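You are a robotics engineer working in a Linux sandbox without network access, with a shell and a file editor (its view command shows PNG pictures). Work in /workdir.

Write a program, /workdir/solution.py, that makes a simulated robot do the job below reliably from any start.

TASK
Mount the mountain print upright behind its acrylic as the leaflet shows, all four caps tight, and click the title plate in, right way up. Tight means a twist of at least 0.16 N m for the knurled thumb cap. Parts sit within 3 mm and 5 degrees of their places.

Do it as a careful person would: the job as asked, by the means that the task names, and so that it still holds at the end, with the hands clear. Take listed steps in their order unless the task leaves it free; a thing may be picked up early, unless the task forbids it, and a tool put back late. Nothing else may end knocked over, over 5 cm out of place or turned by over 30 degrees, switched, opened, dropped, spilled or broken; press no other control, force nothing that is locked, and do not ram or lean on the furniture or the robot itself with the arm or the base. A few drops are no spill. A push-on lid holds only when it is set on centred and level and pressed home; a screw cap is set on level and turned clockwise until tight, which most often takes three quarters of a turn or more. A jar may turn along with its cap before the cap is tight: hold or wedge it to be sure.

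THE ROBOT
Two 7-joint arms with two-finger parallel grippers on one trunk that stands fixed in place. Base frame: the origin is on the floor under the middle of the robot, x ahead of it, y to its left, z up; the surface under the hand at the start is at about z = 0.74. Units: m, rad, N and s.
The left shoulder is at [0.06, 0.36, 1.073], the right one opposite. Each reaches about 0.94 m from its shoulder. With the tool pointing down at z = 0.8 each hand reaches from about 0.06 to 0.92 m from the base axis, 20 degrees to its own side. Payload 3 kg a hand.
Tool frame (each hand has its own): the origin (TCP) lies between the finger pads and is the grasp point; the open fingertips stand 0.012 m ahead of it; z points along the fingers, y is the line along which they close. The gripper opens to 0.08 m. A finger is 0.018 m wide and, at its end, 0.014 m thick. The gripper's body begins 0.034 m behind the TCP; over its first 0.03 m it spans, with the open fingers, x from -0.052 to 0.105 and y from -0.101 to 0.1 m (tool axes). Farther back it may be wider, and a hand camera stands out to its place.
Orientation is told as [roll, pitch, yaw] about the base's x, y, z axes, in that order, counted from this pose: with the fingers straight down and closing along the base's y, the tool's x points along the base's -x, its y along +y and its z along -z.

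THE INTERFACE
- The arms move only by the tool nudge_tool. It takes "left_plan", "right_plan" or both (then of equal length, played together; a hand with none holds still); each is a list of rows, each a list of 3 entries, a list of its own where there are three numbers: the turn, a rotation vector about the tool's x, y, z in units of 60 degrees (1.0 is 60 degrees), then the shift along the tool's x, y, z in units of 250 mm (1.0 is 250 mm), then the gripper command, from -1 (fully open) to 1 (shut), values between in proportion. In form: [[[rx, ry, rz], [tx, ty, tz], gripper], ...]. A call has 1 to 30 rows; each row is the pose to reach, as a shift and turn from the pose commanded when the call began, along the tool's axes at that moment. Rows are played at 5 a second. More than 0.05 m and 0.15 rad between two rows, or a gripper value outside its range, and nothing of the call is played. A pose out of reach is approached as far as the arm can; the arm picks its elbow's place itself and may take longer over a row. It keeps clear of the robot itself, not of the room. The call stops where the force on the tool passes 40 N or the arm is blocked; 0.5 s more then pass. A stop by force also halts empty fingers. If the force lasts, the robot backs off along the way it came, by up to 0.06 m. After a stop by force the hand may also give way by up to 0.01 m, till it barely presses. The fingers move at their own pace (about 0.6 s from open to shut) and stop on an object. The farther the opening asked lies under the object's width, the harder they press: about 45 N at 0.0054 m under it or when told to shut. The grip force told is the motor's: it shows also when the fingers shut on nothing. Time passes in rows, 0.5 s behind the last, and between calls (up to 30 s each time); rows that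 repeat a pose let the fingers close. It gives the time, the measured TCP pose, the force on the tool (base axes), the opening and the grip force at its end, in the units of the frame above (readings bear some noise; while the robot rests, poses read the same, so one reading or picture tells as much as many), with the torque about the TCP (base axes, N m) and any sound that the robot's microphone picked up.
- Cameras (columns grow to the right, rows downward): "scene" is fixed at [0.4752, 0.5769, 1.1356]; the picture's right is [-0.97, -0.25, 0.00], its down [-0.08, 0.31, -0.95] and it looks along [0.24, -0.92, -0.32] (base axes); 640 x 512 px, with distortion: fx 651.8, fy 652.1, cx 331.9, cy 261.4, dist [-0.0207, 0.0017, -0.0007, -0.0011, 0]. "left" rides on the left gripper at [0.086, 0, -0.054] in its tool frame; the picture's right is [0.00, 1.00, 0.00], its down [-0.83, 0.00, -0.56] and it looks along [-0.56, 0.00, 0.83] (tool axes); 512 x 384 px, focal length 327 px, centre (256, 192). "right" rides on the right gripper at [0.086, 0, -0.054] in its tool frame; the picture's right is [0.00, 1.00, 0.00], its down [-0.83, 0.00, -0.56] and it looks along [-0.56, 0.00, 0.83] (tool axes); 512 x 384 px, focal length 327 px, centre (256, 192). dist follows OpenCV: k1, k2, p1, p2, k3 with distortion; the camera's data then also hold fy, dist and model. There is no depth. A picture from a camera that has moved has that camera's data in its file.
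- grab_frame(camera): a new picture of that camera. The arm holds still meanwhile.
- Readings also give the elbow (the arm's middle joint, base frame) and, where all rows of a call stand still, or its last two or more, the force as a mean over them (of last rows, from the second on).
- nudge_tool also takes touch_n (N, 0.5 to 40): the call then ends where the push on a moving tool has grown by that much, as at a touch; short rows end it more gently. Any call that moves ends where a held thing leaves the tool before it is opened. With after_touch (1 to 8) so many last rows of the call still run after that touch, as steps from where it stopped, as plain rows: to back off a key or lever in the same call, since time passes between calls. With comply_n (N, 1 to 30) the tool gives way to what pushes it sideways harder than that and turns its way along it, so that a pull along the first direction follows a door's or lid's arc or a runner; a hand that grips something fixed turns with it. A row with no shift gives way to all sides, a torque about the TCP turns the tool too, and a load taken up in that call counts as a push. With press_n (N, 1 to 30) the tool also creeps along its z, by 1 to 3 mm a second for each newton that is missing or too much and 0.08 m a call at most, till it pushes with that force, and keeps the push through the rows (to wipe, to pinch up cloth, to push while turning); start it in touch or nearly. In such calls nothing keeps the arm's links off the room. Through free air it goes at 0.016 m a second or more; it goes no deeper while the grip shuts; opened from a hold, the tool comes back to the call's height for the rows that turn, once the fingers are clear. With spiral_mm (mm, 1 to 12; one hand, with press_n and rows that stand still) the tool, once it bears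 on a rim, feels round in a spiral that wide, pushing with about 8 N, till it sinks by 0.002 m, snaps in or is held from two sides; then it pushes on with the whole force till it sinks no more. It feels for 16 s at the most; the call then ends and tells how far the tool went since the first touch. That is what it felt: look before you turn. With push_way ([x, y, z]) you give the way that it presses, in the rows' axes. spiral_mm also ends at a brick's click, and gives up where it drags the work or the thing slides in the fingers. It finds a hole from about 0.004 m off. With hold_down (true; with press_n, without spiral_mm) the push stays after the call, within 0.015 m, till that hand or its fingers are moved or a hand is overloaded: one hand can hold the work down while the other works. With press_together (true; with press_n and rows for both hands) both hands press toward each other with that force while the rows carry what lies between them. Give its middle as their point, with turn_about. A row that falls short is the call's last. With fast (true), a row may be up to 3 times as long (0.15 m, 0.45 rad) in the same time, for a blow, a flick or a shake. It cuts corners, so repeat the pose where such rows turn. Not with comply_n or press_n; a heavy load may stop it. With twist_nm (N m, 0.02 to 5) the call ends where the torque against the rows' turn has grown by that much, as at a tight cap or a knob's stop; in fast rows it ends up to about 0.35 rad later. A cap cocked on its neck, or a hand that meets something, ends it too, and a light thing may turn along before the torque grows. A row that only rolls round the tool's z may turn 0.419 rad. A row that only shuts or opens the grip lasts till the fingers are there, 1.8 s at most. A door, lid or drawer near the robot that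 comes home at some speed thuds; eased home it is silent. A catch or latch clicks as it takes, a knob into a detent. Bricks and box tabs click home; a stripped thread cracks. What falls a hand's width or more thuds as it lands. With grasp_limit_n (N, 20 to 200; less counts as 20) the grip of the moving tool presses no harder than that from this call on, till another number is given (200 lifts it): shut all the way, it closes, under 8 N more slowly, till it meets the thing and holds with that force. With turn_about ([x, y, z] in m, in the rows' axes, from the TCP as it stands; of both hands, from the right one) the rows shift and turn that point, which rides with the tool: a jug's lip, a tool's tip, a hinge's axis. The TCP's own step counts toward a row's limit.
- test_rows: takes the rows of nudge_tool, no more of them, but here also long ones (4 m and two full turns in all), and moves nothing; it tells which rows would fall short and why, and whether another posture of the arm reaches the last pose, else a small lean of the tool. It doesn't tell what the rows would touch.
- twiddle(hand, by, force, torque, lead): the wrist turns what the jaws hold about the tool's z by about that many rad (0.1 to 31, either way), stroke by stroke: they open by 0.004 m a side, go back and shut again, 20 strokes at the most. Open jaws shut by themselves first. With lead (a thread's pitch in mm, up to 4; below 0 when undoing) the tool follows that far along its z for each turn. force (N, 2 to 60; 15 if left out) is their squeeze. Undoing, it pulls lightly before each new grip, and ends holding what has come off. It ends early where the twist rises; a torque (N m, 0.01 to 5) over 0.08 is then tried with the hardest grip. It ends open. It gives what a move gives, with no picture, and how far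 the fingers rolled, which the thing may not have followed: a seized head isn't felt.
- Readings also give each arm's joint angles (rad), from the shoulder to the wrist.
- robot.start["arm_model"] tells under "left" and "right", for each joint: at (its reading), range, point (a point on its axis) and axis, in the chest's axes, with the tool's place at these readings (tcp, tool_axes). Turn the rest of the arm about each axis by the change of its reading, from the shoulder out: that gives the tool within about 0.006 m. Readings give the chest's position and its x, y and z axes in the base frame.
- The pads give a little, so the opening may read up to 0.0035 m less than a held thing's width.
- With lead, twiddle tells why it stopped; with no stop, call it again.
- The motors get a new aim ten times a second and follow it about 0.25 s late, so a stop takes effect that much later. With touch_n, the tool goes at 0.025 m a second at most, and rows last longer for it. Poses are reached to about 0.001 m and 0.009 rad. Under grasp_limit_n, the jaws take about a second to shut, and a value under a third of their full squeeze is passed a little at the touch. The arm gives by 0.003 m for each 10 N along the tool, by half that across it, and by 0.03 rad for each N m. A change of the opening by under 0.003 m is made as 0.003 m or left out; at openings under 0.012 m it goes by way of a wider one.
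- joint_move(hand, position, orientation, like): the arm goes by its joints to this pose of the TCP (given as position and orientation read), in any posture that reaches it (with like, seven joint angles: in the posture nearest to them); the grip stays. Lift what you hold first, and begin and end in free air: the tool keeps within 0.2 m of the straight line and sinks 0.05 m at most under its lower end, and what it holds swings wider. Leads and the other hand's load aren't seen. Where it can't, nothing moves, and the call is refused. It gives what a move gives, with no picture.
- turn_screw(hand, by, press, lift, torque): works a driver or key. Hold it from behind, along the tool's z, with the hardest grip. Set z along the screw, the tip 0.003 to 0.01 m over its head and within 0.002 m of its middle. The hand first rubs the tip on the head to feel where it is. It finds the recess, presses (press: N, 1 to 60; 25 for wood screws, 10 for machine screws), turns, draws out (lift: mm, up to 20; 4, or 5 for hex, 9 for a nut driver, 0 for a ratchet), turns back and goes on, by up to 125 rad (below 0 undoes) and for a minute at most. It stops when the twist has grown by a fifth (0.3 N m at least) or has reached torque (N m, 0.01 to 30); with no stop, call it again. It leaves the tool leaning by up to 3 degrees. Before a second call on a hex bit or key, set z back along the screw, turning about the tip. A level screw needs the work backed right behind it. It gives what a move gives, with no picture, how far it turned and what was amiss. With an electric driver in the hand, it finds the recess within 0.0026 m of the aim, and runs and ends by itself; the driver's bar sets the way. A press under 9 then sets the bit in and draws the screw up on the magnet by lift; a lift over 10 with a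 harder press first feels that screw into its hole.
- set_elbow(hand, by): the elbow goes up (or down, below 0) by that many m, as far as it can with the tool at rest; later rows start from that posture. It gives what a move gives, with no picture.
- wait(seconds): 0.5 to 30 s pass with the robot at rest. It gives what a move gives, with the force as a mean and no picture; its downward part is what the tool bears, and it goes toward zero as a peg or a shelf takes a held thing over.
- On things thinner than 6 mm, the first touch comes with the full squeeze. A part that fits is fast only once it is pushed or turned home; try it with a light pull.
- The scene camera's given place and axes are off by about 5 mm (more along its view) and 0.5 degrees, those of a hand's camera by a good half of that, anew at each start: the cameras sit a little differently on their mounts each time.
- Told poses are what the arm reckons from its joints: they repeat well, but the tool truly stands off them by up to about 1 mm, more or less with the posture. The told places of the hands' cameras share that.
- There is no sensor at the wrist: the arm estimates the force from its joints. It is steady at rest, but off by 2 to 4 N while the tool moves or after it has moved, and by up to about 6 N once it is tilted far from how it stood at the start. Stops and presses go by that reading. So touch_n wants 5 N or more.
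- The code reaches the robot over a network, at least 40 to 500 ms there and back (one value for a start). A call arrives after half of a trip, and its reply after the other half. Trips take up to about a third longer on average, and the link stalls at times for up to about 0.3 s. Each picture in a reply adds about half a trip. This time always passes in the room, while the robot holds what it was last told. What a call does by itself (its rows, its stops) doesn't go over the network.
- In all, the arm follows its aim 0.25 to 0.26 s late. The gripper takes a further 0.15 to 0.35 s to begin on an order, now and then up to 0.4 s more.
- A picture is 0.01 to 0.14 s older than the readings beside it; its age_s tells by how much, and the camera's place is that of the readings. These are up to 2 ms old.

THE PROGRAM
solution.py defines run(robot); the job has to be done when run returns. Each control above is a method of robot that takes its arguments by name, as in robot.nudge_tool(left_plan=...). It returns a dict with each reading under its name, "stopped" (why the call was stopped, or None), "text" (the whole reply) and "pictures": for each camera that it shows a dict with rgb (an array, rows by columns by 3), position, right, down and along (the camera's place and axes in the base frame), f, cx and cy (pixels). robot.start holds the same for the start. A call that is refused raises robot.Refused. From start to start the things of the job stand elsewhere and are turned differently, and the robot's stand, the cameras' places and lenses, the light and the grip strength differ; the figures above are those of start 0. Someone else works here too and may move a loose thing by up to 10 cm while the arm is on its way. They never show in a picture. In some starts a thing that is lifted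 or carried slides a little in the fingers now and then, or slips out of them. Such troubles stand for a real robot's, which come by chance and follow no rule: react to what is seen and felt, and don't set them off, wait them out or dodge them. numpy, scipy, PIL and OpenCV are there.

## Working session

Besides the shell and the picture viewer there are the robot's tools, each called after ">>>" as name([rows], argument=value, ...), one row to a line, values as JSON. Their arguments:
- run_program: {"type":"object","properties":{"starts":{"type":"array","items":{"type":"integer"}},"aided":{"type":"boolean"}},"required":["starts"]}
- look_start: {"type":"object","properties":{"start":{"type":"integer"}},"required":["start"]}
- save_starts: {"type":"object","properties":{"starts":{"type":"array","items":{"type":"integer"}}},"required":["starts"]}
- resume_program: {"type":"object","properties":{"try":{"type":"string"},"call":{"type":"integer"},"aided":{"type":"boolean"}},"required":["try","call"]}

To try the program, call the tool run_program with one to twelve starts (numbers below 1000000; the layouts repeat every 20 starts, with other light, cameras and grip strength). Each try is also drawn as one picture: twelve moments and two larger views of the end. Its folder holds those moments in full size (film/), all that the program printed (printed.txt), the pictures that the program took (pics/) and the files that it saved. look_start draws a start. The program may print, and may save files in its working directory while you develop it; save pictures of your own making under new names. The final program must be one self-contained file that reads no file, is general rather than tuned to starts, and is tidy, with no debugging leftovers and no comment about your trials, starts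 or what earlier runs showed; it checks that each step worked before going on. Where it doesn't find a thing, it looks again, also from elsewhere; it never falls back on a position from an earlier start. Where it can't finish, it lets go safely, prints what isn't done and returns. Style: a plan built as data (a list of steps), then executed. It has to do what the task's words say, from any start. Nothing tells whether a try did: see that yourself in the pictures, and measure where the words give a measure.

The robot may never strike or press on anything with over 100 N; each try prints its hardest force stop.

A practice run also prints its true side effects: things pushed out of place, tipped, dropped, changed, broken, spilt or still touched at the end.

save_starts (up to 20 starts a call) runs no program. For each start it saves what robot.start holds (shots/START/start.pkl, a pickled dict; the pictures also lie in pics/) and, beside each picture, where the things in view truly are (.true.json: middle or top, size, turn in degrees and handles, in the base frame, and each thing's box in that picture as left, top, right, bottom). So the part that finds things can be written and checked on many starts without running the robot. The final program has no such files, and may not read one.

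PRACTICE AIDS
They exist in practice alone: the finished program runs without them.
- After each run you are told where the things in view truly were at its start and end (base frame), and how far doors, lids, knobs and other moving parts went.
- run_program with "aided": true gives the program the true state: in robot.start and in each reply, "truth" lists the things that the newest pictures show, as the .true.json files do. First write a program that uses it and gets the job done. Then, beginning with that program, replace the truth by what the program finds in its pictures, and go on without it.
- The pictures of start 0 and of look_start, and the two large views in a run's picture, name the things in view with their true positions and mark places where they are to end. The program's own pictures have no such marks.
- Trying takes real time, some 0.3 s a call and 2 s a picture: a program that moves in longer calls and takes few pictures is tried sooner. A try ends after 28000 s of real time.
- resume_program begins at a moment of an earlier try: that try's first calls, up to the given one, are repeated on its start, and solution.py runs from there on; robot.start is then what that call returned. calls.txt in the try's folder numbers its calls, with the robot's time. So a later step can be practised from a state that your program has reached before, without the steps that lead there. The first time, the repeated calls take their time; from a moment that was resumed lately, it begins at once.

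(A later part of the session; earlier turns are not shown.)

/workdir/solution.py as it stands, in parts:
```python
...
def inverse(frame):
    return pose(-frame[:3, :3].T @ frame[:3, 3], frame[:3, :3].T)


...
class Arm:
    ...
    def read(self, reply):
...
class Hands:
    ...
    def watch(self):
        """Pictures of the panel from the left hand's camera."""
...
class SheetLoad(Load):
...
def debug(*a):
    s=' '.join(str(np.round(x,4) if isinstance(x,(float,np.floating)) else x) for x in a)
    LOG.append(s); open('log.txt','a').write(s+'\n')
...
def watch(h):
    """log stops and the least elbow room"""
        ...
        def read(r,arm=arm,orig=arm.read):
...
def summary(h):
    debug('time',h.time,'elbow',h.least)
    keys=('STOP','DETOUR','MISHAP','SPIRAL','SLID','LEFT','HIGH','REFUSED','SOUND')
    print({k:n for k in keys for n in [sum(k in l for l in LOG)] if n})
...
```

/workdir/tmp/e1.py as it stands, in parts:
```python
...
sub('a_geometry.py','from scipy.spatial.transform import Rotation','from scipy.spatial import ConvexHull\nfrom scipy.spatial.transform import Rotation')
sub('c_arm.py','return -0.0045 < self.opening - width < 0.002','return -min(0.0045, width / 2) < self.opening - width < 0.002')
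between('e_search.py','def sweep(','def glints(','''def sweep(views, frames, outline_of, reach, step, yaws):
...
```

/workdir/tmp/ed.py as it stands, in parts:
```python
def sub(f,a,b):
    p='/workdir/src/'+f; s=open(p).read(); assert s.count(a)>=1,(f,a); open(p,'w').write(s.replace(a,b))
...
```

```bash
cd /workdir && cat src/i_parts.py src/j_studs.py
```

```text
# ---------------------------------------------------------------------------
# Taking small parts and putting them down
# ---------------------------------------------------------------------------
HOVER = 0.035
TITLE_BITE = 0.0065
TITLE_REST_HEIGHT, TITLE_REST_ROLL = 0.0145, 34


class Load:
    """A part between the pads: its frame in the tool's, and its width along the closing line."""

    def __init__(self, kind, frame, width):
        self.kind, self.frame, self.width = kind, frame, width


def pad_depth(lean):
    """How far the lowest corner of a leaning pad is under the TCP."""
    return FINGER_TIP * math.cos(rad(lean)) + 0.009 * abs(math.sin(rad(lean)))


def upright_grasps(part, leans, shifts=((0, 0),)):
    """Ways to take a standing barrel or cap by its wall, with the pads shifted aside and up by each of the shifts."""
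    length = Part.SIZES[part.kind][1]
    options = []
    for yaw in range(-180, 180, 15):
        for lean in leans:
            for aside, rise in shifts:
                height = max(length - 0.003, pad_depth(lean) + 0.003) - length / 2 + rise
                back = (height - length / 4) * math.tan(rad(lean))
                place = part.point + UP * height + about_z(yaw) @ [aside + back, 0, 0]
                options.append((abs(lean) / 15 + abs(aside) / 0.004 + rise / 0.002, pose(place, hand_axes(yaw, lean))))
    return options


def lying_grasps(part):
    """Ways to take a lying barrel. Those that allow standing it up come first, and those by its ends last."""
    pad = np.array([(x, 0, z) for x in np.linspace(-0.009, 0.009, 19) for z in np.linspace(-0.006, FINGER_TIP, 19)])
    options = []
    for turned in (0, 180, 90, 270):
        for lean in (-24, -20, -10, 0, 10, 20, 30, 40, 45):
            axes = hand_axes(math.degrees(math.atan2(part.frame[1, 2], part.frame[0, 2])) + turned, lean)
            points = pad @ axes.T
            touching = points[np.abs(points[:, 2] - points[:, 2].min() - (BARREL_RADIUS - 0.0025)) < 0.001]
            price = 8 + abs(lean) / 30 if turned % 180 else 0 if lean < -15 else 0.5 if lean > 35 else 5 + abs(lean) / 30
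            options.append((price, pose(part.point - touching.mean(axis=0), axes)))
    return options


def title_grasps(part, yaws):
    """Ways to take the title plate: by its ends with yaws of 0 and 180, by its long sides with 90 and -90."""
    options = []
    for yaw in yaws:
        for lean in (0, -10, 10, -20, 20, -35, 35):
            height = pad_depth(lean) - TITLE_BITE
            place = UP * height + about_z(yaw) @ [(height + TITLE_BITE / 2) * math.tan(rad(lean)), 0, 0]
            options.append((abs(lean) / 10, part.frame @ pose(place, hand_axes(yaw, lean))))
    return options


def sight(view, part):
    """Where a part is, by a picture from just above it."""
    if part.kind == "title":
        frame, share = fit([view], part.frame, [0.002, 0.002, 0, 0, 0, 0.03], label_outline, (8, 4, 3, 2))
    elif part.upright:
        frame, share = fit([view], part.frame, LEVEL_SHIFT, TOP_OUTLINES[part.kind], (8, 4, 3, 2))
    else:
        frame, share = fit([view], part.frame, [0, 0.002, 0.002, 0.02, 0, 0], barrel_outline, (8, 4, 3, 2), 1.2)
    debug('   sight', (frame - part.frame)[:3, 3] * 1000, round(share, 2))
    if share < (0.55 if part.upright else 0.25):
        raise Mishap(f"the {part.kind} is not where it was seen")
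    return frame


def way_out(bench, part):
    """A small step away from whatever stands right beside a part."""
    steps = [np.zeros(3)] + list(ring(np.zeros(3), 0.006, ANY_COLOUR, 8)[:, :3])
    blocks = bench.obstacles(part)
    top = part.point + UP * BARREL_HEIGHT / 2
    return max(steps, key=lambda step: min([0.016] + [block.gaps(top + step) for block in blocks]))


def choose_grasp(hands, part, options, width):
    """A grasp and the opening to approach it with."""
    for spare in (0.016, 0.008):
        opening = min(width + spare, FULL_OPENING)
        grasp = hands.choose(options, opening, part)
        if grasp is not None:
            return grasp, opening
    raise NoRoom(f"there is no room to grasp a {part.kind}")


def take(hands, part, options, width):
    """Grasp a loose part and lift it."""
    arm, bench = hands.arm, hands.bench
    grasp, opening = choose_grasp(hands, part, options, width)
    hover = shifted(grasp, UP * HOVER)
    hands.travel(hover, opening)
    arm.settle(hover, 0.001)
    frame = sight(arm.look(), part)
    grasp, part.frame = frame @ inverse(part.frame) @ grasp, frame
    if arm.move(shifted(grasp, UP * (HOVER - 0.005)), grasp, step=0.006, touch_n=TOUCH + 3):
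        raise Mishap(f"the fingers met something on the way to the {part.kind}")
    arm.settle(grasp)
    arm.grip(SHUT, grasp_limit_n=200)
    if not arm.holds(width):
        raise Mishap(f"the fingers did not close properly on the {part.kind}")
    hands.load = Load(part.kind, inverse(arm.tool) @ frame, width)
    hands.load.frame[1, 3] = 0
    bench.loose.remove(part)
    arm.move(shifted(hover, way_out(bench, part) * (part.kind != "title")), step=0.008)
    check_load(hands)


def check_load(hands):
    if not hands.arm.holds(hands.load.width):
        raise Mishap(f"the {hands.load.kind} slipped out of the fingers")


def measure_load(hands, view):
    """See how the part sits between the pads, in case it has slid."""
    load = hands.load
    check_load(hands)
    outline_of = {"barrel": barrel_outline, "cap": held_cap_outline, "title": label_outline}[load.kind]
    expected = view.tool @ load.frame
    along_pads = pose(expected[:3, 3], view.tool[:3, :3])
    to_camera, offset = inverse(view.camera), inverse(along_pads) @ expected
    best = 0.0
    for slide in (0.0, 0.003, 0.006):
        start = varied(along_pads, [0, 0, slide, 0, 0, 0])
        change, shares = solve([view], lambda values, _: to_camera @ varied(start, values) @ offset,
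                               [0.001, 0.0005, 0.002, 0, 0.08, 0], outline_of, (12, 8, 5, 3, 2, 2))
        if shares[0] > best + 0.05:
            best, seen = shares[0], varied(start, change) @ offset
    if best < 0.5:
        debug('   in hand unseen', best)
        raise Mishap(f"the {load.kind} does not sit properly in the fingers")
    debug('   in hand', (inverse(view.tool) @ seen - load.frame)[:3, 3] * 1000, round(angle_between(seen[:3, 2], expected[:3, 2]), 1), round(best, 2))
    if distance(seen, expected) > 0.0018 or angle_between(seen[:3, 2], expected[:3, 2]) > (1.5 if load.kind == "title" else 4):
        debug('   SLID')
        load.frame = inverse(view.tool) @ seen
        load.frame[1, 3] = 0


def let_go(hands, way=UP):
    arm = hands.arm
    opening, hands.load = min(arm.opening + 0.013, FULL_OPENING), None
    arm.grip(opening)
    arm.move(shifted(arm.tool, way * HOVER), step=0.012)


def placings(target, held, yaws=range(-180, 180, 15)):
    """Poses that bring a held part to the target frame, turned about the vertical."""
    return [(0.0, shifted(pose(axes=about_z(yaw)) @ pose(axes=target[:3, :3]) @ inverse(held), target[:3, 3])) for yaw in yaws]


def lean_price(tool):
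    """Steep hands are the easiest on the wrist, and forward ones bring it near its straight pose."""
    return angle_between(tool[:3, 2], -UP) / 40 + 2 * max(0.0, tool[0, 2])


def stances(load):
    """Ways to leave a held part on a spot, as (price, pose of the tool relative to the spot)."""
    if load.kind == "title":
        rests = [pose(UP * TITLE_REST_HEIGHT, about_y(-TITLE_REST_ROLL) @ about_z(end)) for end in (0, 180)]
        return [(lean_price(tool), tool) for rest in rests for _, tool in placings(rest, load.frame, (0, -30, 30))]
    radius, length = Part.SIZES[load.kind]
    if abs(load.frame[1, 2]) > 0.7:
        return placings(pose(UP * (radius + 0.001), FINGERS_DOWN @ load.frame[:3, :3]), load.frame, range(-180, 180, 30))
    axis = load.frame[:3, 2] * (1 if load.frame[2, 2] < 0 else -1)
    held = pose(load.frame[:3, 3], np.c_[np.cross([0, 1, 0], axis), [0, 1, 0], axis])
    options = []
    for price, tilt in ((0, 0), (1, 12), (1, -12), (2, 24), (2, -24), (9, 90), (9, -90)):
        rise = length / 2 * math.cos(rad(tilt)) + radius * abs(math.sin(rad(tilt))) + 0.001
        options += [(price + lean_price(tool), tool) for _, tool in placings(pose(UP * rise, about_y(tilt)), held, range(-180, 180, 30))]
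    return options


def put_down(hands):
    """Set the held part on a free spot of the mat, upright if the hand has room for that."""
    arm, bench, load = hands.arm, hands.bench, hands.load
    spots = [bench.point(x, y, MAT) for x in np.arange(-0.15, -0.05, 0.02) for y in np.arange(-0.37, 0.40, 0.03)]
    blocks = bench.solids() + [bench.plinth]
    wanted = 0.065 if load.kind == "title" else 0.05
    prices = [np.linalg.norm((spot - arm.tool[:3, 3])[:2]) / 0.2 - 80 * min([wanted] + [block.beside(spot) for block in blocks])
              for spot in spots]
    options = [(price + prices[index], shifted(tool, spots[index])) for index in np.argsort(prices)[:10] for price, tool in stances(load)]
    tool = hands.choose(options, min(load.width + 0.012, FULL_OPENING), least_room=0.002)
    if tool is None:
        raise NoRoom(f"there is no room to put a {load.kind} down")
    hands.carry(shifted(tool, UP * 0.02))
    arm.move(tool, step=0.005, touch_n=TOUCH)
    bench.loose.append(Part(load.kind, pose((arm.tool @ load.frame)[:3, 3])))
    let_go(hands)


# ---------------------------------------------------------------------------
# Barrels and caps on the studs
# ---------------------------------------------------------------------------
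THREAD_PITCH, THREAD_LENGTH = 0.001, 0.004
CAP_GRIP, TEST_TWIST, MOST_TWIST = 42, 0.26, 0.78
BARREL_LEANS = (0, -10, 10, -20, 20, 30, 40)
BARREL_SHIFTS = [(aside, rise) for aside in (0, -0.003, 0.003) for rise in (0, 0.004, 0.007)]


def onto_stud(hands, stud, bottom, slack):
    """Lower the held barrel or cap on a stud, until its bottom is within slack of a height over the panel."""
    arm, bench, load = hands.arm, hands.bench, hands.load
    target = bench.frame(*stud, bottom + Part.SIZES[load.kind][1] / 2)
    clear = UP * (STUD_HEIGHT - bottom)
    tool = hands.choose(placings(target, load.frame), load.width + 0.012, least_room=-0.004)
    if tool is None:
        raise NoRoom("a stud is out of reach")
    target = tool @ load.frame
    hands.carry(shifted(tool, clear + UP * 0.016))
    arm.settle(shifted(tool, clear + UP * 0.013))
    view = arm.look()
    measure_load(hands, view)
    if load.kind == "barrel":
        foot, share = fit([view], bench.frame(*stud), LEVEL_SHIFT, stud_outline, (10, 6, 3, 2, 2))
        debug('   stud', (foot[:3, 3] - bench.point(*stud))[:2] * 1000, round(share, 2))
        target = shifted(target, (foot[:3, 3] - bench.point(*stud)) * (share > 0.5))
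    tool = target @ inverse(load.frame)
    arm.move(shifted(tool, clear + UP * 0.003), twist=0.05)
    arm.settle(shifted(tool, clear + UP * 0.003), 0.0002)
    arm.move(tool, step=0.0025, touch_n=TOUCH + 3)
    debug('   down', (arm.tool - tool)[:3, 3] * 1000)
    if arm.tool[2, 3] - tool[2, 3] > slack:
        arm.play([arm.aim] * 3, press_n=8, spiral_mm=3, push_way=(arm.tool[:3, :3].T @ -UP).tolist())
        arm.move(shifted(arm.tool, UP * (tool[2, 3] - arm.tool[2, 3])), step=0.0025, touch_n=TOUCH + 3)
        debug('   SPIRAL', (arm.tool - tool)[:3, 3] * 1000)
    check_load(hands)
    if arm.tool[2, 3] - tool[2, 3] > slack:
        arm.move(shifted(arm.tool, clear + UP * 0.01), step=0.005)
        raise Mishap(f"the {load.kind} did not go onto its stud")


def barrel_is_on(hands, stud):
    """Whether a barrel is seen on this stud, down on the panel."""
    seat = hands.bench.frame(*stud, BARREL_HEIGHT / 2)
    view = hands.look_at(seat[:3, 3], 0.17)
    if view is None:
        raise NoRoom("a stud cannot be looked at")
    frame, share = fit([view], seat, [0.001, 0.001, 0.001, 0, 0, 0], seated_barrel_outline, (5, 3, 2))
    debug('   seen', round(distance(frame, seat) * 1000, 1), round(share, 2))
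    return share > 0.55 and distance(frame, seat) < 0.004


def take_barrel(hands, part):
    """Take a barrel with the right hand, or else with the left. Returns whether one of them had room."""
    for arm in (hands.right, hands.left):
        hands.work_with(arm)
        try:
            take(hands, part, upright_grasps(part, BARREL_LEANS, BARREL_SHIFTS) if part.upright else lying_grasps(part), 2 * BARREL_RADIUS)
            return True
        except NoRoom:
            debug('LEFT HAND')
            continue
    return False


def fetch_barrel(hands, near):
    """Get a barrel upright into the right hand. One that lies, or that only the left hand reaches, is first set down anew."""
    for _ in range(5):
        hands.work_with(hands.right)
        part = hands.locate("barrel", near)
        debug('barrel', apply(inverse(hands.panel), part.point), part.upright)
        if not take_barrel(hands, part):
            others = [other.point for other in hands.bench.loose if other.kind == "barrel" and other is not part]
            near = min(others, key=lambda point: np.linalg.norm(point - part.point), default=near)
        elif part.upright and hands.arm is hands.right:
            return
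        else:
            put_down(hands)
    raise Mishap("no barrel could be taken upright")


def mount_barrel(hands, stud):
    bench = hands.bench
    if not barrel_is_on(hands, stud):
        fetch_barrel(hands, bench.point(*stud))
        onto_stud(hands, stud, 0.001, 0.005)
        let_go(hands)
        if not barrel_is_on(hands, stud):
            raise Mishap("a barrel is not down on its stud")
    bench.mounted.append(Part("barrel", bench.frame(*stud, BARREL_HEIGHT / 2)))


def cap_gap(hands, stud):
    """How far a cap on this stud is felt to stand above the acrylic (well below 0: the stud is bare)."""
    seat = hands.bench.frame(*stud, STACK_TOP + CAP_HEIGHT)
    gap = hands.feel_height(seat, 0.016) - seat[2, 3]
    debug('   gap', round(gap * 1000, 1))
    return gap


def twist_cap(arm, grasp, twist, step):
    """Turn the cap with a fresh grip, for 25 steps or till the twist has grown by that much. Returns the degrees turned."""
    opening = 2 * CAP_RADIUS + 0.011
    arm.go(grasp, opening=opening, twist=0.14)
    arm.grip(SHUT, grasp_limit_n=CAP_GRIP)
    if not arm.holds(2 * CAP_RADIUS):
        raise Mishap("the cap is no longer on its stud")
    start = arm.winding(arm.tool)[1]
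    arm.play([varied(arm.aim, [0, 0, 0, 0, 0, step * k]) for k in range(1, 26)], twist_nm=twist)
    turned = start - arm.winding(arm.tool)[1]
    debug('   twist', round(turned))
    arm.grip(opening)
    return turned


def screw_down(hands, stud, gap):
    """Spin a cap down its thread, tighten it till the pads slip, and test that it bears the twist."""
    arm = hands.arm
    seated = Part("cap", hands.bench.frame(*stud, STACK_TOP + CAP_HEIGHT / 2))
    options = [(abs(arm.winding(tool)[1] - 100) / 10, tool) for _, tool in upright_grasps(seated, (0,))]
    grasp = hands.choose(options, 2 * CAP_RADIUS + 0.012, least_room=-0.004)
    if grasp is None:
        raise NoRoom("a cap is out of reach")
    if hands.load is None:
        hands.travel(shifted(grasp, UP * 0.025), 2 * CAP_RADIUS + 0.016)
        arm.move(shifted(grasp, UP * max(gap, 0.0)), step=0.004, touch_n=TOUCH + 3)
    hands.load = None
    angle = 2 * math.pi * (gap / THREAD_PITCH + 0.8)
    for _ in range(4):
        if angle > 1:
            angle = arm.twiddle(min(angle, 31.0), THREAD_PITCH) + max(0.0, angle - 31.0)
    for _ in range(5):
        twist_cap(arm, grasp, MOST_TWIST, 0.14)
        if twist_cap(arm, grasp, TEST_TWIST, 0.05) < 20:
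            let_go(hands)
            return
    raise Mishap("a cap did not get tight")


def unscrew(hands, stud, gap):
    """Take a cap that has jammed off its stud again."""
    arm = hands.arm
    cap = Part("cap", hands.bench.frame(*stud, STACK_TOP + CAP_HEIGHT / 2 + gap))
    grasp, opening = choose_grasp(hands, cap, upright_grasps(cap, (0,)), 2 * CAP_RADIUS)
    hands.travel(shifted(grasp, UP * 0.025), opening)
    arm.move(grasp, step=0.004, touch_n=TOUCH + 3)
    arm.grip(SHUT, grasp_limit_n=200)
    arm.play([varied(arm.aim, [0, 0, 0, 0, 0, -0.05 * k]) for k in range(1, 13)])
    for _ in range(3):
        arm.twiddle(-18.0, THREAD_PITCH)
        if arm.holds(2 * CAP_RADIUS):
            arm.grip(SHUT)
            hands.load = Load("cap", inverse(grasp) @ cap.frame, 2 * CAP_RADIUS)
            return
    raise Trouble("a cap is stuck on its stud")


def mount_cap(hands, stud):
    bench = hands.bench
    hands.refresh_panel()
    gap = cap_gap(hands, stud)
    if gap < -0.0025:
        part = hands.locate("cap", bench.point(*stud))
        take(hands, part, upright_grasps(part, (0, 10, -10)), 2 * CAP_RADIUS)
        onto_stud(hands, stud, STACK_TOP + THREAD_LENGTH - 0.002, 0.0045)
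        gap = THREAD_LENGTH
    for _ in range(3):
        screw_down(hands, stud, gap)
        before, gap = gap, cap_gap(hands, stud)
        if abs(gap) < 0.00055:
            bench.mounted.append(Part("cap", bench.frame(*stud, STACK_TOP + CAP_HEIGHT / 2)))
            return
        if gap < 0 or gap > before - 0.0003:
            break
    if gap > 0.001:
        unscrew(hands, stud, gap)
    raise Mishap("a cap is not down on the acrylic")
```

```bash
cd /workdir && cat src/k_sheets.py src/l_title.py src/m_plan.py dev/dbg.py dev/quick.py dev/drop2.py
```

```text
# ---------------------------------------------------------------------------
# The print and the acrylic. The hand's body is too wide to come in level, so
# the pads take the near edge at a slant and roll flat as the edge rises.
# ---------------------------------------------------------------------------
BITE, SKEW = 0.013, 25
PINCH_PLACES, BETWEEN_STUDS = (0, -0.02, 0.02, -0.04, 0.04, -0.055, 0.055, -0.07, 0.07), 0.045
RAISED_TILT, CARRY_TILT, THREADING_TILT, PARTING_TILT = 36, 25, 20, 35
HOLE_X = STUDS[0][0] - SHEET_SEAT[0]


class Pinch:
    """A hold on a sheet's near edge, at some distance from its middle and with the fingers turned by skew."""

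    def __init__(self, along, skew):
        self.along, self.skew = along, skew

    def opening(self, wedge):
        """The opening at which pads that stand at a wedge angle to the sheet both touch it."""
        depth = BITE * math.cos(rad(self.skew)) + 0.0085 * abs(math.sin(rad(self.skew)))
        return (SHEET_THICK + depth * math.sin(rad(wedge))) / math.cos(rad(wedge))

    def tool(self, sheet, wedge, opening=None):
        """The pose that has the sheet's edge on the lower pad."""
        opening = self.opening(wedge) if opening is None else opening
        pads = about_y(wedge)
        axes = pads @ about_z(self.skew) @ about_y(-90) @ about_z(-math.copysign(90, self.skew)) @ FINGERS_DOWN
        edge = np.array([-SHEET_HALF[0], self.along, -SHEET_THICK])
        return sheet @ pose(edge + pads[:, 2] * opening / 2 + axes[:, 2] * (BITE - FINGER_TIP), axes)


class SheetLoad(Load):
    def __init__(self, part, pinch):
        super().__init__(part.kind, inverse(pinch.tool(np.eye(4), 0)), SHEET_THICK)
        self.part, self.pinch = part, pinch


def tipped(sheet, hinge, degrees):
    """A sheet with its near edge raised about a line across it."""
    line = np.array([hinge, 0, -SHEET_THICK / 2])
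    return sheet @ pose(line, about_y(degrees)) @ pose(-line)


def locate_sheet(hands, part):
    """Find a loose sheet on its rests or, failing that, wherever it has got to. None if it can only be over the studs."""
    bench = hands.bench
    frame = find_sheet(hands.survey_view(RESTS[0], part.side * RESTS[1]), bench.on_rests(part.side))
    if frame is not None:
        return frame
    for x, y in ((0.03, 0.29), (0.03, 0.14), (0.03, 0.0), (0.0, 0.40), (-0.06, 0.22)):
        guess = find_fallen_sheet(bench, hands.survey_view(x, part.side * y), part, (x, part.side * y))
        if guess is None:
            continue
        views = [hands.look_at(guess[:3, 3] + bench.panel[:3, :2] @ aside, 0.26, part) for aside in ((-0.03, -0.06), (-0.03, 0.06))]
        views = [view for view in views if view is not None]
        frame, share = fit_sheet(views, guess) if views else (None, 0)
        debug('confirmed', round(share, 2))
        if share > 0.5 and not over_studs(bench, frame):
            return frame
    return None


def rolling(bench, part, pinch, wedge):
    """Poses that raise a sheet's near edge while the pads roll flat, slowly enough for the fingers to keep it tight."""
    points = apply(part.frame, UNDERSIDE)
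    gaps = points[:, 2] - bench.heights(points, part)
    hinge = max(UNDERSIDE[gaps < gaps.min() + 0.003, 0].max() + 0.003, 0.02)
    rise = max(0.0, RAISED_TILT + math.degrees(math.asin(part.frame[2, 0])))
    wedges, poses = [wedge], []
    while wedges[-1] > 0:
        wedges.append(max(0.0, wedges[-1] - 0.0006 / (pinch.opening(wedges[-1]) - pinch.opening(wedges[-1] - 1))))
    for left in wedges:
        sheet = tipped(part.frame, hinge, rise * (1 - left / wedge))
        sunk = np.max(points[:, 2] - gaps - apply(sheet, UNDERSIDE)[:, 2]) + gaps.min()
        poses.append(pinch.tool(shifted(sheet, UP * max(0.0, sunk)), left))
    return poses


def choose_pinch(hands, part):
    """The flattest pinch that the hand has room for. Gives it with its wedge angle and the pose to come in from."""
    arm, bench = hands.arm, hands.bench
    options = [(wedge / 4 + (along / 0.02) ** 2 + 2 * (side == part.side) + 20 * part.failed_pinches.count((along, side * SKEW)),
                Pinch(along, side * SKEW), wedge) for wedge in range(20, 73, 2) for along in PINCH_PLACES for side in (-1, 1)]
    for least_room in (0.0015, -0.001, -0.0035):
        for _, pinch, wedge in sorted(options, key=lambda option: option[0]):
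            grasp, opening = pinch.tool(part.frame, wedge), pinch.opening(wedge) + 0.010
            before = shifted(grasp, -0.025 * part.frame[:3, 0])
            if (all(bench.clearance(tool, opening, part) > least_room for tool in arm.line(before, grasp, 0.008))
                    and arm.reaches(hands.raised(before), grasp, hands.rack)):
                return pinch, wedge, before
    raise NoRoom(f"there is no room to get under the edge of the {part.kind}")


def take_sheet(hands, part):
    arm = hands.arm
    pinch, wedge, before = choose_pinch(hands, part)
    hands.travel(shifted(before, UP * 0.03), pinch.opening(wedge) + 0.010)
    stopped = arm.move(before, step=0.005, touch_n=TOUCH + 3)
    if not stopped:
        arm.settle(before)
    if stopped or arm.move(pinch.tool(part.frame, wedge), step=0.005, touch_n=TOUCH + 3):
        part.failed_pinches.append((pinch.along, pinch.skew))
        raise Mishap(f"the fingers met something on the way to the {part.kind}")
    arm.grip(SHUT, grasp_limit_n=200)
    debug('shut', wedge, pinch.along, pinch.skew, arm.opening, pinch.opening(wedge))
    if arm.opening < pinch.opening(wedge) / 2 or arm.play(rolling(hands.bench, part, pinch, wedge)):
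        raise Mishap(f"the edge of the {part.kind} was not caught")
    arm.grip(SHUT)
    debug('raised', arm.opening, arm.force)
    hands.load = SheetLoad(part, pinch)
    check_load(hands)
    if abs(pinch.along) > BETWEEN_STUDS:
        raise Mishap(f"the {part.kind} has to be set down anew first")


def carry_sheet(hands, seat, hinge, tilt):
    """Bring the held sheet, tilted, to a little over a level frame."""
    arm = hands.arm
    hover = shifted(tipped(seat, hinge, tilt), UP * 0.016) @ inverse(hands.load.frame)
    high = shifted(hover, UP * (hands.panel[2, 3] + STUD_HEIGHT + 0.01 - seat[2, 3]))
    lifted = shifted(arm.tool, UP * max(0.0, high[2, 3] - arm.tool[2, 3]))
    across = hands.panel[:3, 1]
    arm.go(lifted, shifted(high, across * ((lifted - high)[:3, 3] @ across)), step=0.01, twist=0.05)
    arm.go(high, hover, step=0.02)
    check_load(hands)


def measure_sheet(hands):
    """See with the left camera how the sheet that hovers over the studs sits in the hand."""
    load, views = hands.load, hands.watch()
    frame, = sweep(views, [hands.arm.tool @ load.frame], sheet_outline, 0.015, 0.001, np.arange(-9, 9.1, 0.75))
    frame, share = fit(views, frame, [0.002, 0.002, 0.001, 0.01, 0.01, 0.02], sheet_outline, (4, 3, 2, 2), 1.2)
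    d = inverse(hands.arm.tool @ load.frame) @ frame
    debug('in hand', d[:3, 3] * 1000, np.degrees(turn_vector(d[:3, :3])), round(share, 2))
    if share < 0.5:
        raise Mishap(f"the {load.kind} does not sit properly in the fingers")
    load.frame = inverse(hands.arm.tool) @ frame


def lay_sheet(hands, seat, hinge, first_tilt, sink, last_drop):
    """Set the sheet's hinge line down just short of a level frame, then let the near edge sink on the lower finger.

    The sheet glides forward a little as the hand opens; studs catch in its far holes, and the hinge sinks along them.
    """
    arm, load = hands.arm, hands.load
    correction = inverse(load.pinch.tool(np.eye(4), 0) @ load.frame)
    span = hinge + SHEET_HALF[0]
    stages = np.linspace(0, 1, 17)
    edges = np.interp(stages, (0, 1), (span * math.sin(rad(first_tilt)), last_drop))
    openings = np.interp(stages, (0, 0.75), (SHEET_THICK, FULL_OPENING))
    slopes = np.interp(stages, (0.75, 1), (first_tilt, PARTING_TILT))
    shorts = np.interp(stages, (0, 0.75), (0.004, 0))
    poses = []
    for edge, opening, slope, short in zip(edges, openings, slopes, shorts):
        height = np.clip(edge - span * math.sin(rad(THREADING_TILT)), -sink, 0)
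        tilt = math.degrees(math.asin((edge - height) / span))
        sheet = tipped(seat @ pose((-short, 0, height)), hinge, tilt)
        poses.append(load.pinch.tool(sheet @ correction, slope - tilt, opening))
    debug('rooms', np.array([hands.bench.clearance(p, w, load.part) for p, w in zip(poses, openings)][::4]))
    arm.move(shifted(poses[0], UP * 0.006), step=0.005, twist=0.03)
    arm.settle(shifted(poses[0], UP * 0.006), 0.0002)
    arm.play([shifted(poses[0], UP * 0.003), poses[0]])
    hands.load, load.part.frame = None, seat
    arm.play(poses[2:], openings[2:])
    back = shifted(arm.tool, -0.025 * seat[:3, 0])
    arm.move(back, step=0.002)
    arm.move(shifted(back, UP * 0.05), step=0.01)


def put_sheet_back(hands):
    glide = 0.026
    seat = hands.bench.on_rests(hands.load.part.side) @ pose((-glide, 0, 0))
    carry_sheet(hands, seat, REST_HALF + glide, PARTING_TILT)
    lay_sheet(hands, seat, REST_HALF + glide, PARTING_TILT, 0.0, 0.024)


def square_up(hands, part, beyond):
    """Nudge a sheet that lies on the stud tips into line, edge by edge, with the sides of the open fingers."""
    arm, bench = hands.arm, hands.bench
    for bearing in (0, 90, 180, 270):
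        outward = bench.panel[:3, :3] @ about_z(bearing)[:, 0]
        edge = bench.point(*SHEET_SEAT, STUD_HEIGHT + SHEET_THICK) + outward * (SHEET_HALF[bearing % 180 // 90] - beyond)
        options = []
        for side in (1, -1):
            for lean in (0, 8, 16, 22):
                axes = hand_axes(heading(bench.panel) + bearing + 90 * (1 - side), -side * lean)
                options.append((lean / 15, pose(edge - axes @ [side * 0.009, 0, 0.005] + outward * 0.022, axes)))
        start = hands.choose(options, FULL_OPENING, part)
        if start is None:
            debug('no push', bearing)
            continue
        hands.travel(shifted(start, UP * 0.02), FULL_OPENING)
        if not arm.move(start, step=0.005, touch_n=TOUCH):
            arm.settle(start)
            arm.move(shifted(start, -0.022 * outward), step=0.0015, touch_n=TOUCH)
        arm.move(shifted(start, -0.015 * outward), shifted(start, UP * 0.03), step=0.01)


def mount_sheet(hands, kind, floor):
    bench = hands.bench
    part = bench.nearest(kind, bench.point(0, 0))
    on_tips = STUD_HEIGHT + SHEET_THICK / 2
    frame = locate_sheet(hands, part)
    part.frame = bench.frame(*SHEET_SEAT, on_tips) if frame is None else frame
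    hands.refresh_panel()
    if frame is not None:
        take_sheet(hands, part)
        carry_sheet(hands, bench.frame(*SHEET_SEAT, on_tips), HOLE_X, CARRY_TILT)
        measure_sheet(hands)
        lay_sheet(hands, bench.frame(*SHEET_SEAT, on_tips), HOLE_X, CARRY_TILT, on_tips - floor - SHEET_THICK, 0.012)
        hands.park(hands.left)
    seat = bench.frame(*SHEET_SEAT, floor + SHEET_THICK)
    for beyond in (0.0, 0.001, None):
        gap = hands.feel_height(seat, 0.028) - seat[2, 3]
        debug('   sheet gap', round(gap * 1000, 1))
        if abs(gap) < 0.0018:
            break
        if gap < 0 or beyond is None:
            raise Mishap(f"the {kind} is not down over the studs")
        square_up(hands, part, beyond)
    bench.loose.remove(part)
    bench.mounted.append(Part(kind, seat))


# ---------------------------------------------------------------------------
# The title plate
# ---------------------------------------------------------------------------
CLICK_PUSH = 30


def locate_title(hands):
    """The loose title plate with its full pose, from close views across it."""
    bench = hands.bench
    part = hands.locate("title", bench.point(*TITLE_SEAT))
    views = []
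    for turned in (0, 180, 90, -90):
        view = hands.look_at(part.point, 0.16, part, heading(part.frame) + turned)
        views += [view] if view is not None else []
        frame = fit_title(bench, views[-3:])
        if frame is not None:
            part.frame = frame
            debug('title at', apply(inverse(bench.panel), frame[:3, 3]), round(heading(frame)), round(angle_between(frame[:3, 2], UP)))
            return part
    raise Mishap("the title plate was not seen clearly")


def title_offset(bench, frame):
    """The title plate's height above its seat if its pins are over their holes the right way round, else None."""
    offset = inverse(bench.frame(*TITLE_SEAT, TITLE_HEIGHT)) @ frame
    in_line = np.linalg.norm(offset[:2, 3]) < 0.0025 and np.linalg.norm(turn_vector(offset[:3, :3])) < rad(6)
    return offset[2, 3] if in_line else None


def fetch_title(hands, part):
    """Take the title plate by its ends, which leaves the fingers room beside the sheets."""
    seat = hands.bench.frame(*TITLE_SEAT, TITLE_HEIGHT + 0.0013)

    def can_be_set_in(grasp):
        tool = seat @ inverse(part.frame) @ grasp
        return hands.arm.within_range(tool) and hands.bench.clearance(tool, FULL_OPENING, part) > 0.001

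    try:
        take(hands, part, [option for option in title_grasps(part, (0, 180)) if can_be_set_in(option[1])], 2 * TITLE_HALF[1])
    except NoRoom:
        try:
            take(hands, part, title_grasps(part, (0, 180)), 2 * TITLE_HALF[1])
        except NoRoom:
            take(hands, part, title_grasps(part, (90, -90)), 2 * TITLE_HALF[0])
        raise Mishap("the title plate has to be set down anew first") from None


def set_title_in(hands):
    """Lower the held plate's pins into their holes."""
    arm, load = hands.arm, hands.load
    target = hands.bench.frame(*TITLE_SEAT, TITLE_HEIGHT + 0.0013)
    hands.carry(shifted(target @ inverse(load.frame), UP * (TITLE_PINS + 0.012)))
    measure_load(hands, arm.look())
    tool = target @ inverse(load.frame)
    arm.move(shifted(tool, UP * (TITLE_PINS + 0.001)), twist=0.05)
    arm.settle(shifted(tool, UP * (TITLE_PINS + 0.001)), 0.0002)
    arm.move(tool, step=0.002, touch_n=TOUCH + 3)
    debug('   down', (arm.tool - tool)[:3, 3] * 1000, arm.force)
    if arm.tool[2, 3] - tool[2, 3] > TITLE_PINS - 0.0035:
        arm.play([arm.aim] * 3, press_n=8, spiral_mm=3, push_way=(arm.tool[:3, :3].T @ -UP).tolist())
        debug('   SPIRAL', (arm.tool - tool)[:3, 3] * 1000)
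    check_load(hands)
    if arm.tool[2, 3] - tool[2, 3] > TITLE_PINS - 0.0035:
        raise Mishap("the title plate's pins did not find their holes")
    let_go(hands)


def press_title(hands):
    """Push the plate home with the shut fingertips. Returns whether it was heard to snap in."""
    arm = hands.arm
    tips = pose(hands.bench.point(*TITLE_SEAT, TITLE_HEIGHT + FINGER_TIP), hand_axes(heading(hands.panel)))
    hands.travel(shifted(tips, UP * 0.014), SHUT)
    arm.move(shifted(tips, -UP * 0.003), step=0.002, touch_n=TOUCH)
    heard = arm.heard
    debug('   touch', (arm.tool - tips)[2, 3] * 1000, arm.heard)
    arm.play([arm.aim] * 12, press_n=CLICK_PUSH)
    heard += arm.heard
    debug('   press', (arm.tool - tips)[2, 3] * 1000, arm.force, arm.heard)
    arm.move(shifted(tips, UP * 0.014), step=0.005)
    return "snap" in heard


def mount_title(hands):
    bench = hands.bench
    hands.refresh_panel()
    part = locate_title(hands)
    if title_offset(bench, part.frame) is None:
        fetch_title(hands, part)
        set_title_in(hands)
    else:
        bench.loose.remove(part)
    snapped = press_title(hands)
    seat = bench.frame(*TITLE_SEAT, TITLE_HEIGHT)
    gap = hands.feel_height(seat) + LABEL_RISE - seat[2, 3]
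    bench.loose.append(Part("title", seat))
    offset = title_offset(bench, locate_title(hands).frame)
    debug('   title gap', gap * 1000, offset, snapped)
    if offset is None or gap > (0.0012 if snapped else 0.0004):
        raise Mishap("the title plate is not home")


# ---------------------------------------------------------------------------
# The plan
# ---------------------------------------------------------------------------
ATTEMPTS = 8
CORNERS = dict(zip(("top left", "top right", "bottom left", "bottom right"), STUDS))
PLAN = [
    ("find the panel", Hands.find_bench, ()),
    ("set up the left camera", Hands.brief_left, ()),
    ("find the parts", Hands.take_stock, ()),
    *[(f"put a barrel on the {corner} stud", mount_barrel, (stud,)) for corner, stud in CORNERS.items()],
    ("lay the print on the barrels", mount_sheet, ("print", BARREL_HEIGHT)),
    ("lay the acrylic on the print", mount_sheet, ("acrylic", BARREL_HEIGHT + SHEET_THICK)),
    *[(f"screw a cap tight on the {corner} stud", mount_cap, (stud,)) for corner, stud in CORNERS.items()],
    ("click the title plate in", mount_title, ()),
]


def recover(hands):
    """Get the working hand empty and clear again, and look for a small part that it has lost."""
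    arm, load = hands.arm, hands.load
    hands.work_with(arm)
    if load and arm.holds(load.width):
        arm.move(shifted(arm.tool, UP * 0.02), step=0.005)
        (put_sheet_back if load.kind in SHEETS else put_down)(hands)
        return
    place = arm.tool[:3, 3]
    let_go(hands, -arm.tool[:3, 2])
    if load and load.kind not in SHEETS:
        view = hands.look_at(np.append(place[:2], hands.panel[2, 3]), 0.25)
        if view is not None:
            observe(hands.bench, view)


def carry_out(hands, action, arguments):
    """Do one step. Each step checks its own result, and is begun again after a mishap."""
    mishap = None
    for _ in range(ATTEMPTS):
        try:
            if mishap:
                recover(hands)
            hands.work_with(hands.right)
            action(hands, *arguments)
            return
        except Mishap as error:
            debug('MISHAP', error)
            mishap = error
    raise mishap


def withdraw(hands):
    """Set down whatever is still held, and take both hands clear of the work."""
    try:
        if hands.load:
            recover(hands)
    except (Trouble, hands.arm.robot.Refused) as error:
        print(f"Could not set the part down: {error}.")
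    for arm in (hands.arm, hands.left, hands.right):
        try:
            hands.park(arm)
        except (Trouble, arm.robot.Refused) as error:
            print(f"Could not park the {arm.side} arm: {error}.")


def run(robot):
    hands = Hands(robot)
    watch(hands)
    for index, (name, action, arguments) in enumerate(PLAN):
        try:
            debug('##', name, hands.time)
            carry_out(hands, action, arguments)
        except (Trouble, robot.Refused) as error:
            print(f"Stopped, as {error}. Not done: {'; '.join(step[0] for step in PLAN[index:])}.")
            break
    else:
        print("The frame is assembled.")
    withdraw(hands)
    summary(hands)


import sys, traceback
np.set_printoptions(precision=3,suppress=True,linewidth=200)
LOG=[]
def debug(*a):
    s=' '.join(str(np.round(x,4) if isinstance(x,(float,np.floating)) else x) for x in a)
    LOG.append(s); open('log.txt','a').write(s+'\n')
def truth(robot,name,cam='scene'):
    t=robot.grab_frame(camera=cam).get('truth',[])
    return [(x['centre'],x['yaw'],x['tilt']) for x in t if x['name'].startswith(name)]
SPY={'name':'mount','cam':'scene','on':False}
def spy(h,tag):
    if SPY['on']: debug('  spy',tag,truth(h.arm.robot,SPY['name'],SPY['cam']),h.arm.force,h.arm.opening)
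def watch(h):
    """log stops and the least elbow room"""
    h.least=[1,None]; h.time=0; h.calls=0
    for arm in (h.right,h.left):
        def read(r,arm=arm,orig=arm.read):
            h.time=r.get('time'); h.calls+=1
            st=r['stopped']
            if st and not any(k in st for k in ('as much as was asked','twist','torque','it sank','turns too hard')):
                debug('STOP',h.time,arm.side,st[:130],np.array(r[arm.side+'_position']),[f.name for f in traceback.extract_stack()[-6:-1]])
            for k in ([r['heard']] if r.get('heard') else []):
                debug('SOUND',k,h.time,[f.name for f in traceback.extract_stack()[-5:-1]])
            st=orig(r)
            if arm is h.right and h.bench:
                room=arm.linkage.elbow_room(arm.joints,h.rack)
                if room<h.least[0]: h.least=[round(room,3),arm.tool[:3,3].round(3)]
            return st
        arm.read=read
def summary(h):
    debug('time',h.time,'elbow',h.least)
    keys=('STOP','DETOUR','MISHAP','SPIRAL','SLID','LEFT','HIGH','REFUSED','SOUND')
    print({k:n for k in keys for n in [sum(k in l for l in LOG)] if n})
_watch=watch
def watch(h):
    _watch(h)
    class Proxy:
        def __init__(s,r): s.r=r
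        def __getattr__(s,k): return getattr(s.r,k)
        def joint_move(s,**k):
            a=getattr(h,k['hand']); j0=a.joints
            r=s.r.joint_move(**k); j1=np.array(r[k['hand']+'_joint angles'])
            open('joints.txt','a').write(f"{r['time']} {k['hand']} {j0.round(2)} -> {np.round(k['like'],2)} {'' if np.abs(j1-k['like']).max()<0.1 else 'GOT '+str(j1.round(2))}\n")
            return r
    for arm in (h.right,h.left): arm.robot=Proxy(arm.robot)
def quick(robot,P=(0.675,-0.326,0.767),sheets=2):
    h=Hands(robot); watch(h)
    h.park(h.left)
    h.travel(pose((0.58,-0.36,WORK_HEIGHT+0.36),hand_axes(0,12)),FULL_OPENING)
    b=h.bench=Bench(pose(P),30)
    views=[h.panel_view(*v) for v in CALIBRATION_VIEWS]
    b.panel,sh=calibrate(views,b.panel,[.004,.004,0,0,0,.02],covered_panel_outline)
    debug(b.panel[:3,3],np.array(sh))
    if sheets==2: b.mounted=[Part('acrylic',b.frame(*SHEET_SEAT,0.026))]
    return h
_carry=Hands.carry; ARMED=[False]; RNG=[None]
def near_truth(h,kind,place):
    best=[]
    for cam in ('scene','right'):
        best+=[x for x in h.arm.robot.grab_frame(camera=cam).get('truth',[]) if kind in x['name']]
    best=[x for x in best if not any(np.linalg.norm((x['centre']-h.bench.point(*s))[:2])<0.004 for s in STUDS)]
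    t=min(best,key=lambda x:np.linalg.norm((np.array(x['centre'])-place)[:2]),default=None)
    return t and (np.round(apply(inverse(h.panel),t['centre']),3).tolist(),t['yaw'],t.get('tilt'))
def carry(self,target):
    if not ARMED[0] or self.arm is not self.right: return _carry(self,target)
    ARMED[0]=False; arm=self.arm; play=arm.play; load=self.load
    def cut(poses,opening=None,**k):
        if arm.asked>0.001 or len(poses)<8: return play(poses,opening,**k)
        arm.play=play
        n=int(RNG[0].uniform(0.15,0.9)*(len(poses)-4))+1
        try: play(poses[:n+4],[0.0]*n+[min(0.08,load.width+0.005)]*len(poses[n:n+4]))
        except Mishap: pass
        arm.grip(min(0.08,load.width+0.005)); arm.grip(SHUT)
        debug('DROPPED',load.kind,n,len(poses),near_truth(self,load.kind,arm.tool[:3,3]))
        raise Mishap('dropped on purpose')
    arm.play=cut
    try: _carry(self,target)
    finally: arm.play=play
Hands.carry=carry
_gap=cap_gap; DONE=set()
def screw_down(hands,stud,gap):
    let_go(hands); DONE.add(stud)
def cap_gap(hands,stud): return 0.0 if stud in DONE else -0.005
_out=carry_out
def carry_out(hands,action,arguments):
    ARMED[0]=action in (mount_barrel,mount_cap,mount_title)
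    try: _out(hands,action,arguments)
    except Trouble as e:
        debug('FAILED',e); print('FAILED',action.__name__,e)
        try: recover(hands)
        except Trouble: pass
_run=run
def run(robot):
    RNG[0]=np.random.default_rng(int(abs(robot.start['right_position'][0])*1e4))
    _run(robot)
```

```bash
cd /workdir && cat > tmp/strip.py <<'EOF'
import glob,re,ast
src=''.join(open(f).read() for f in sorted(glob.glob('/workdir/src/*.py')))
out=[]
for line in src.split('\n'):
    s=line.strip()
    if s.startswith('debug(') or s in ('watch(hands)','summary(hands)') or s.startswith('d = inverse('):
        continue
    out.append(line)
text='\n'.join(out).rstrip()+'\n'
ast.parse(text)
assert 'debug' not in text
open('/workdir/solution.py','w').write(text)
print(len(out),'lines')
EOF
python3 tmp/strip.py && python3 -m pyflakes solution.py 2>&1 | head; python3 -c "import solution; print(len(solution.PLAN))"; grep -n "refusal" solution.py; awk 'length>140' solution.py | wc -l; cp -r src tmp/src_run045; cat tmp/ed.py; ls runs | tail -12
```

```text
2185 lines
python3.13: No module named pyflakes
14
609:            except self.robot.Refused as refusal:
1
def sub(f,a,b):
    p='/workdir/src/'+f; s=open(p).read(); assert s.count(a)>=1,(f,a); open(p,'w').write(s.replace(a,b))
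def between(f,a,b,new):
    p='/workdir/src/'+f; s=open(p).read(); i=s.index(a); j=s.index(b,i+1) if b else len(s); open(p,'w').write(s[:i]+new+s[j:])
043_start3
043_start6
043_start7
043_start9
044_start1
044_start10
044_start14
044_start17
044_start19
044_start3
044_start5
044_start7
```

```bash
cd /workdir && python3 - <<'EOF'
import sys; sys.path.append('tmp')
from ed import *
sub('c_arm.py',"""            except self.robot.Refused as refusal:
                debug('REFUSED', refusal)
""","""            except self.robot.Refused:
                debug('REFUSED')
""")
EOF
python3 tmp/strip.py && python3 -c "import solution"; rm -rf tmp/src_run045; cp -r src tmp/src_run045; cp solution.py tmp/solution_045.py
```

```text
2185 lines
```

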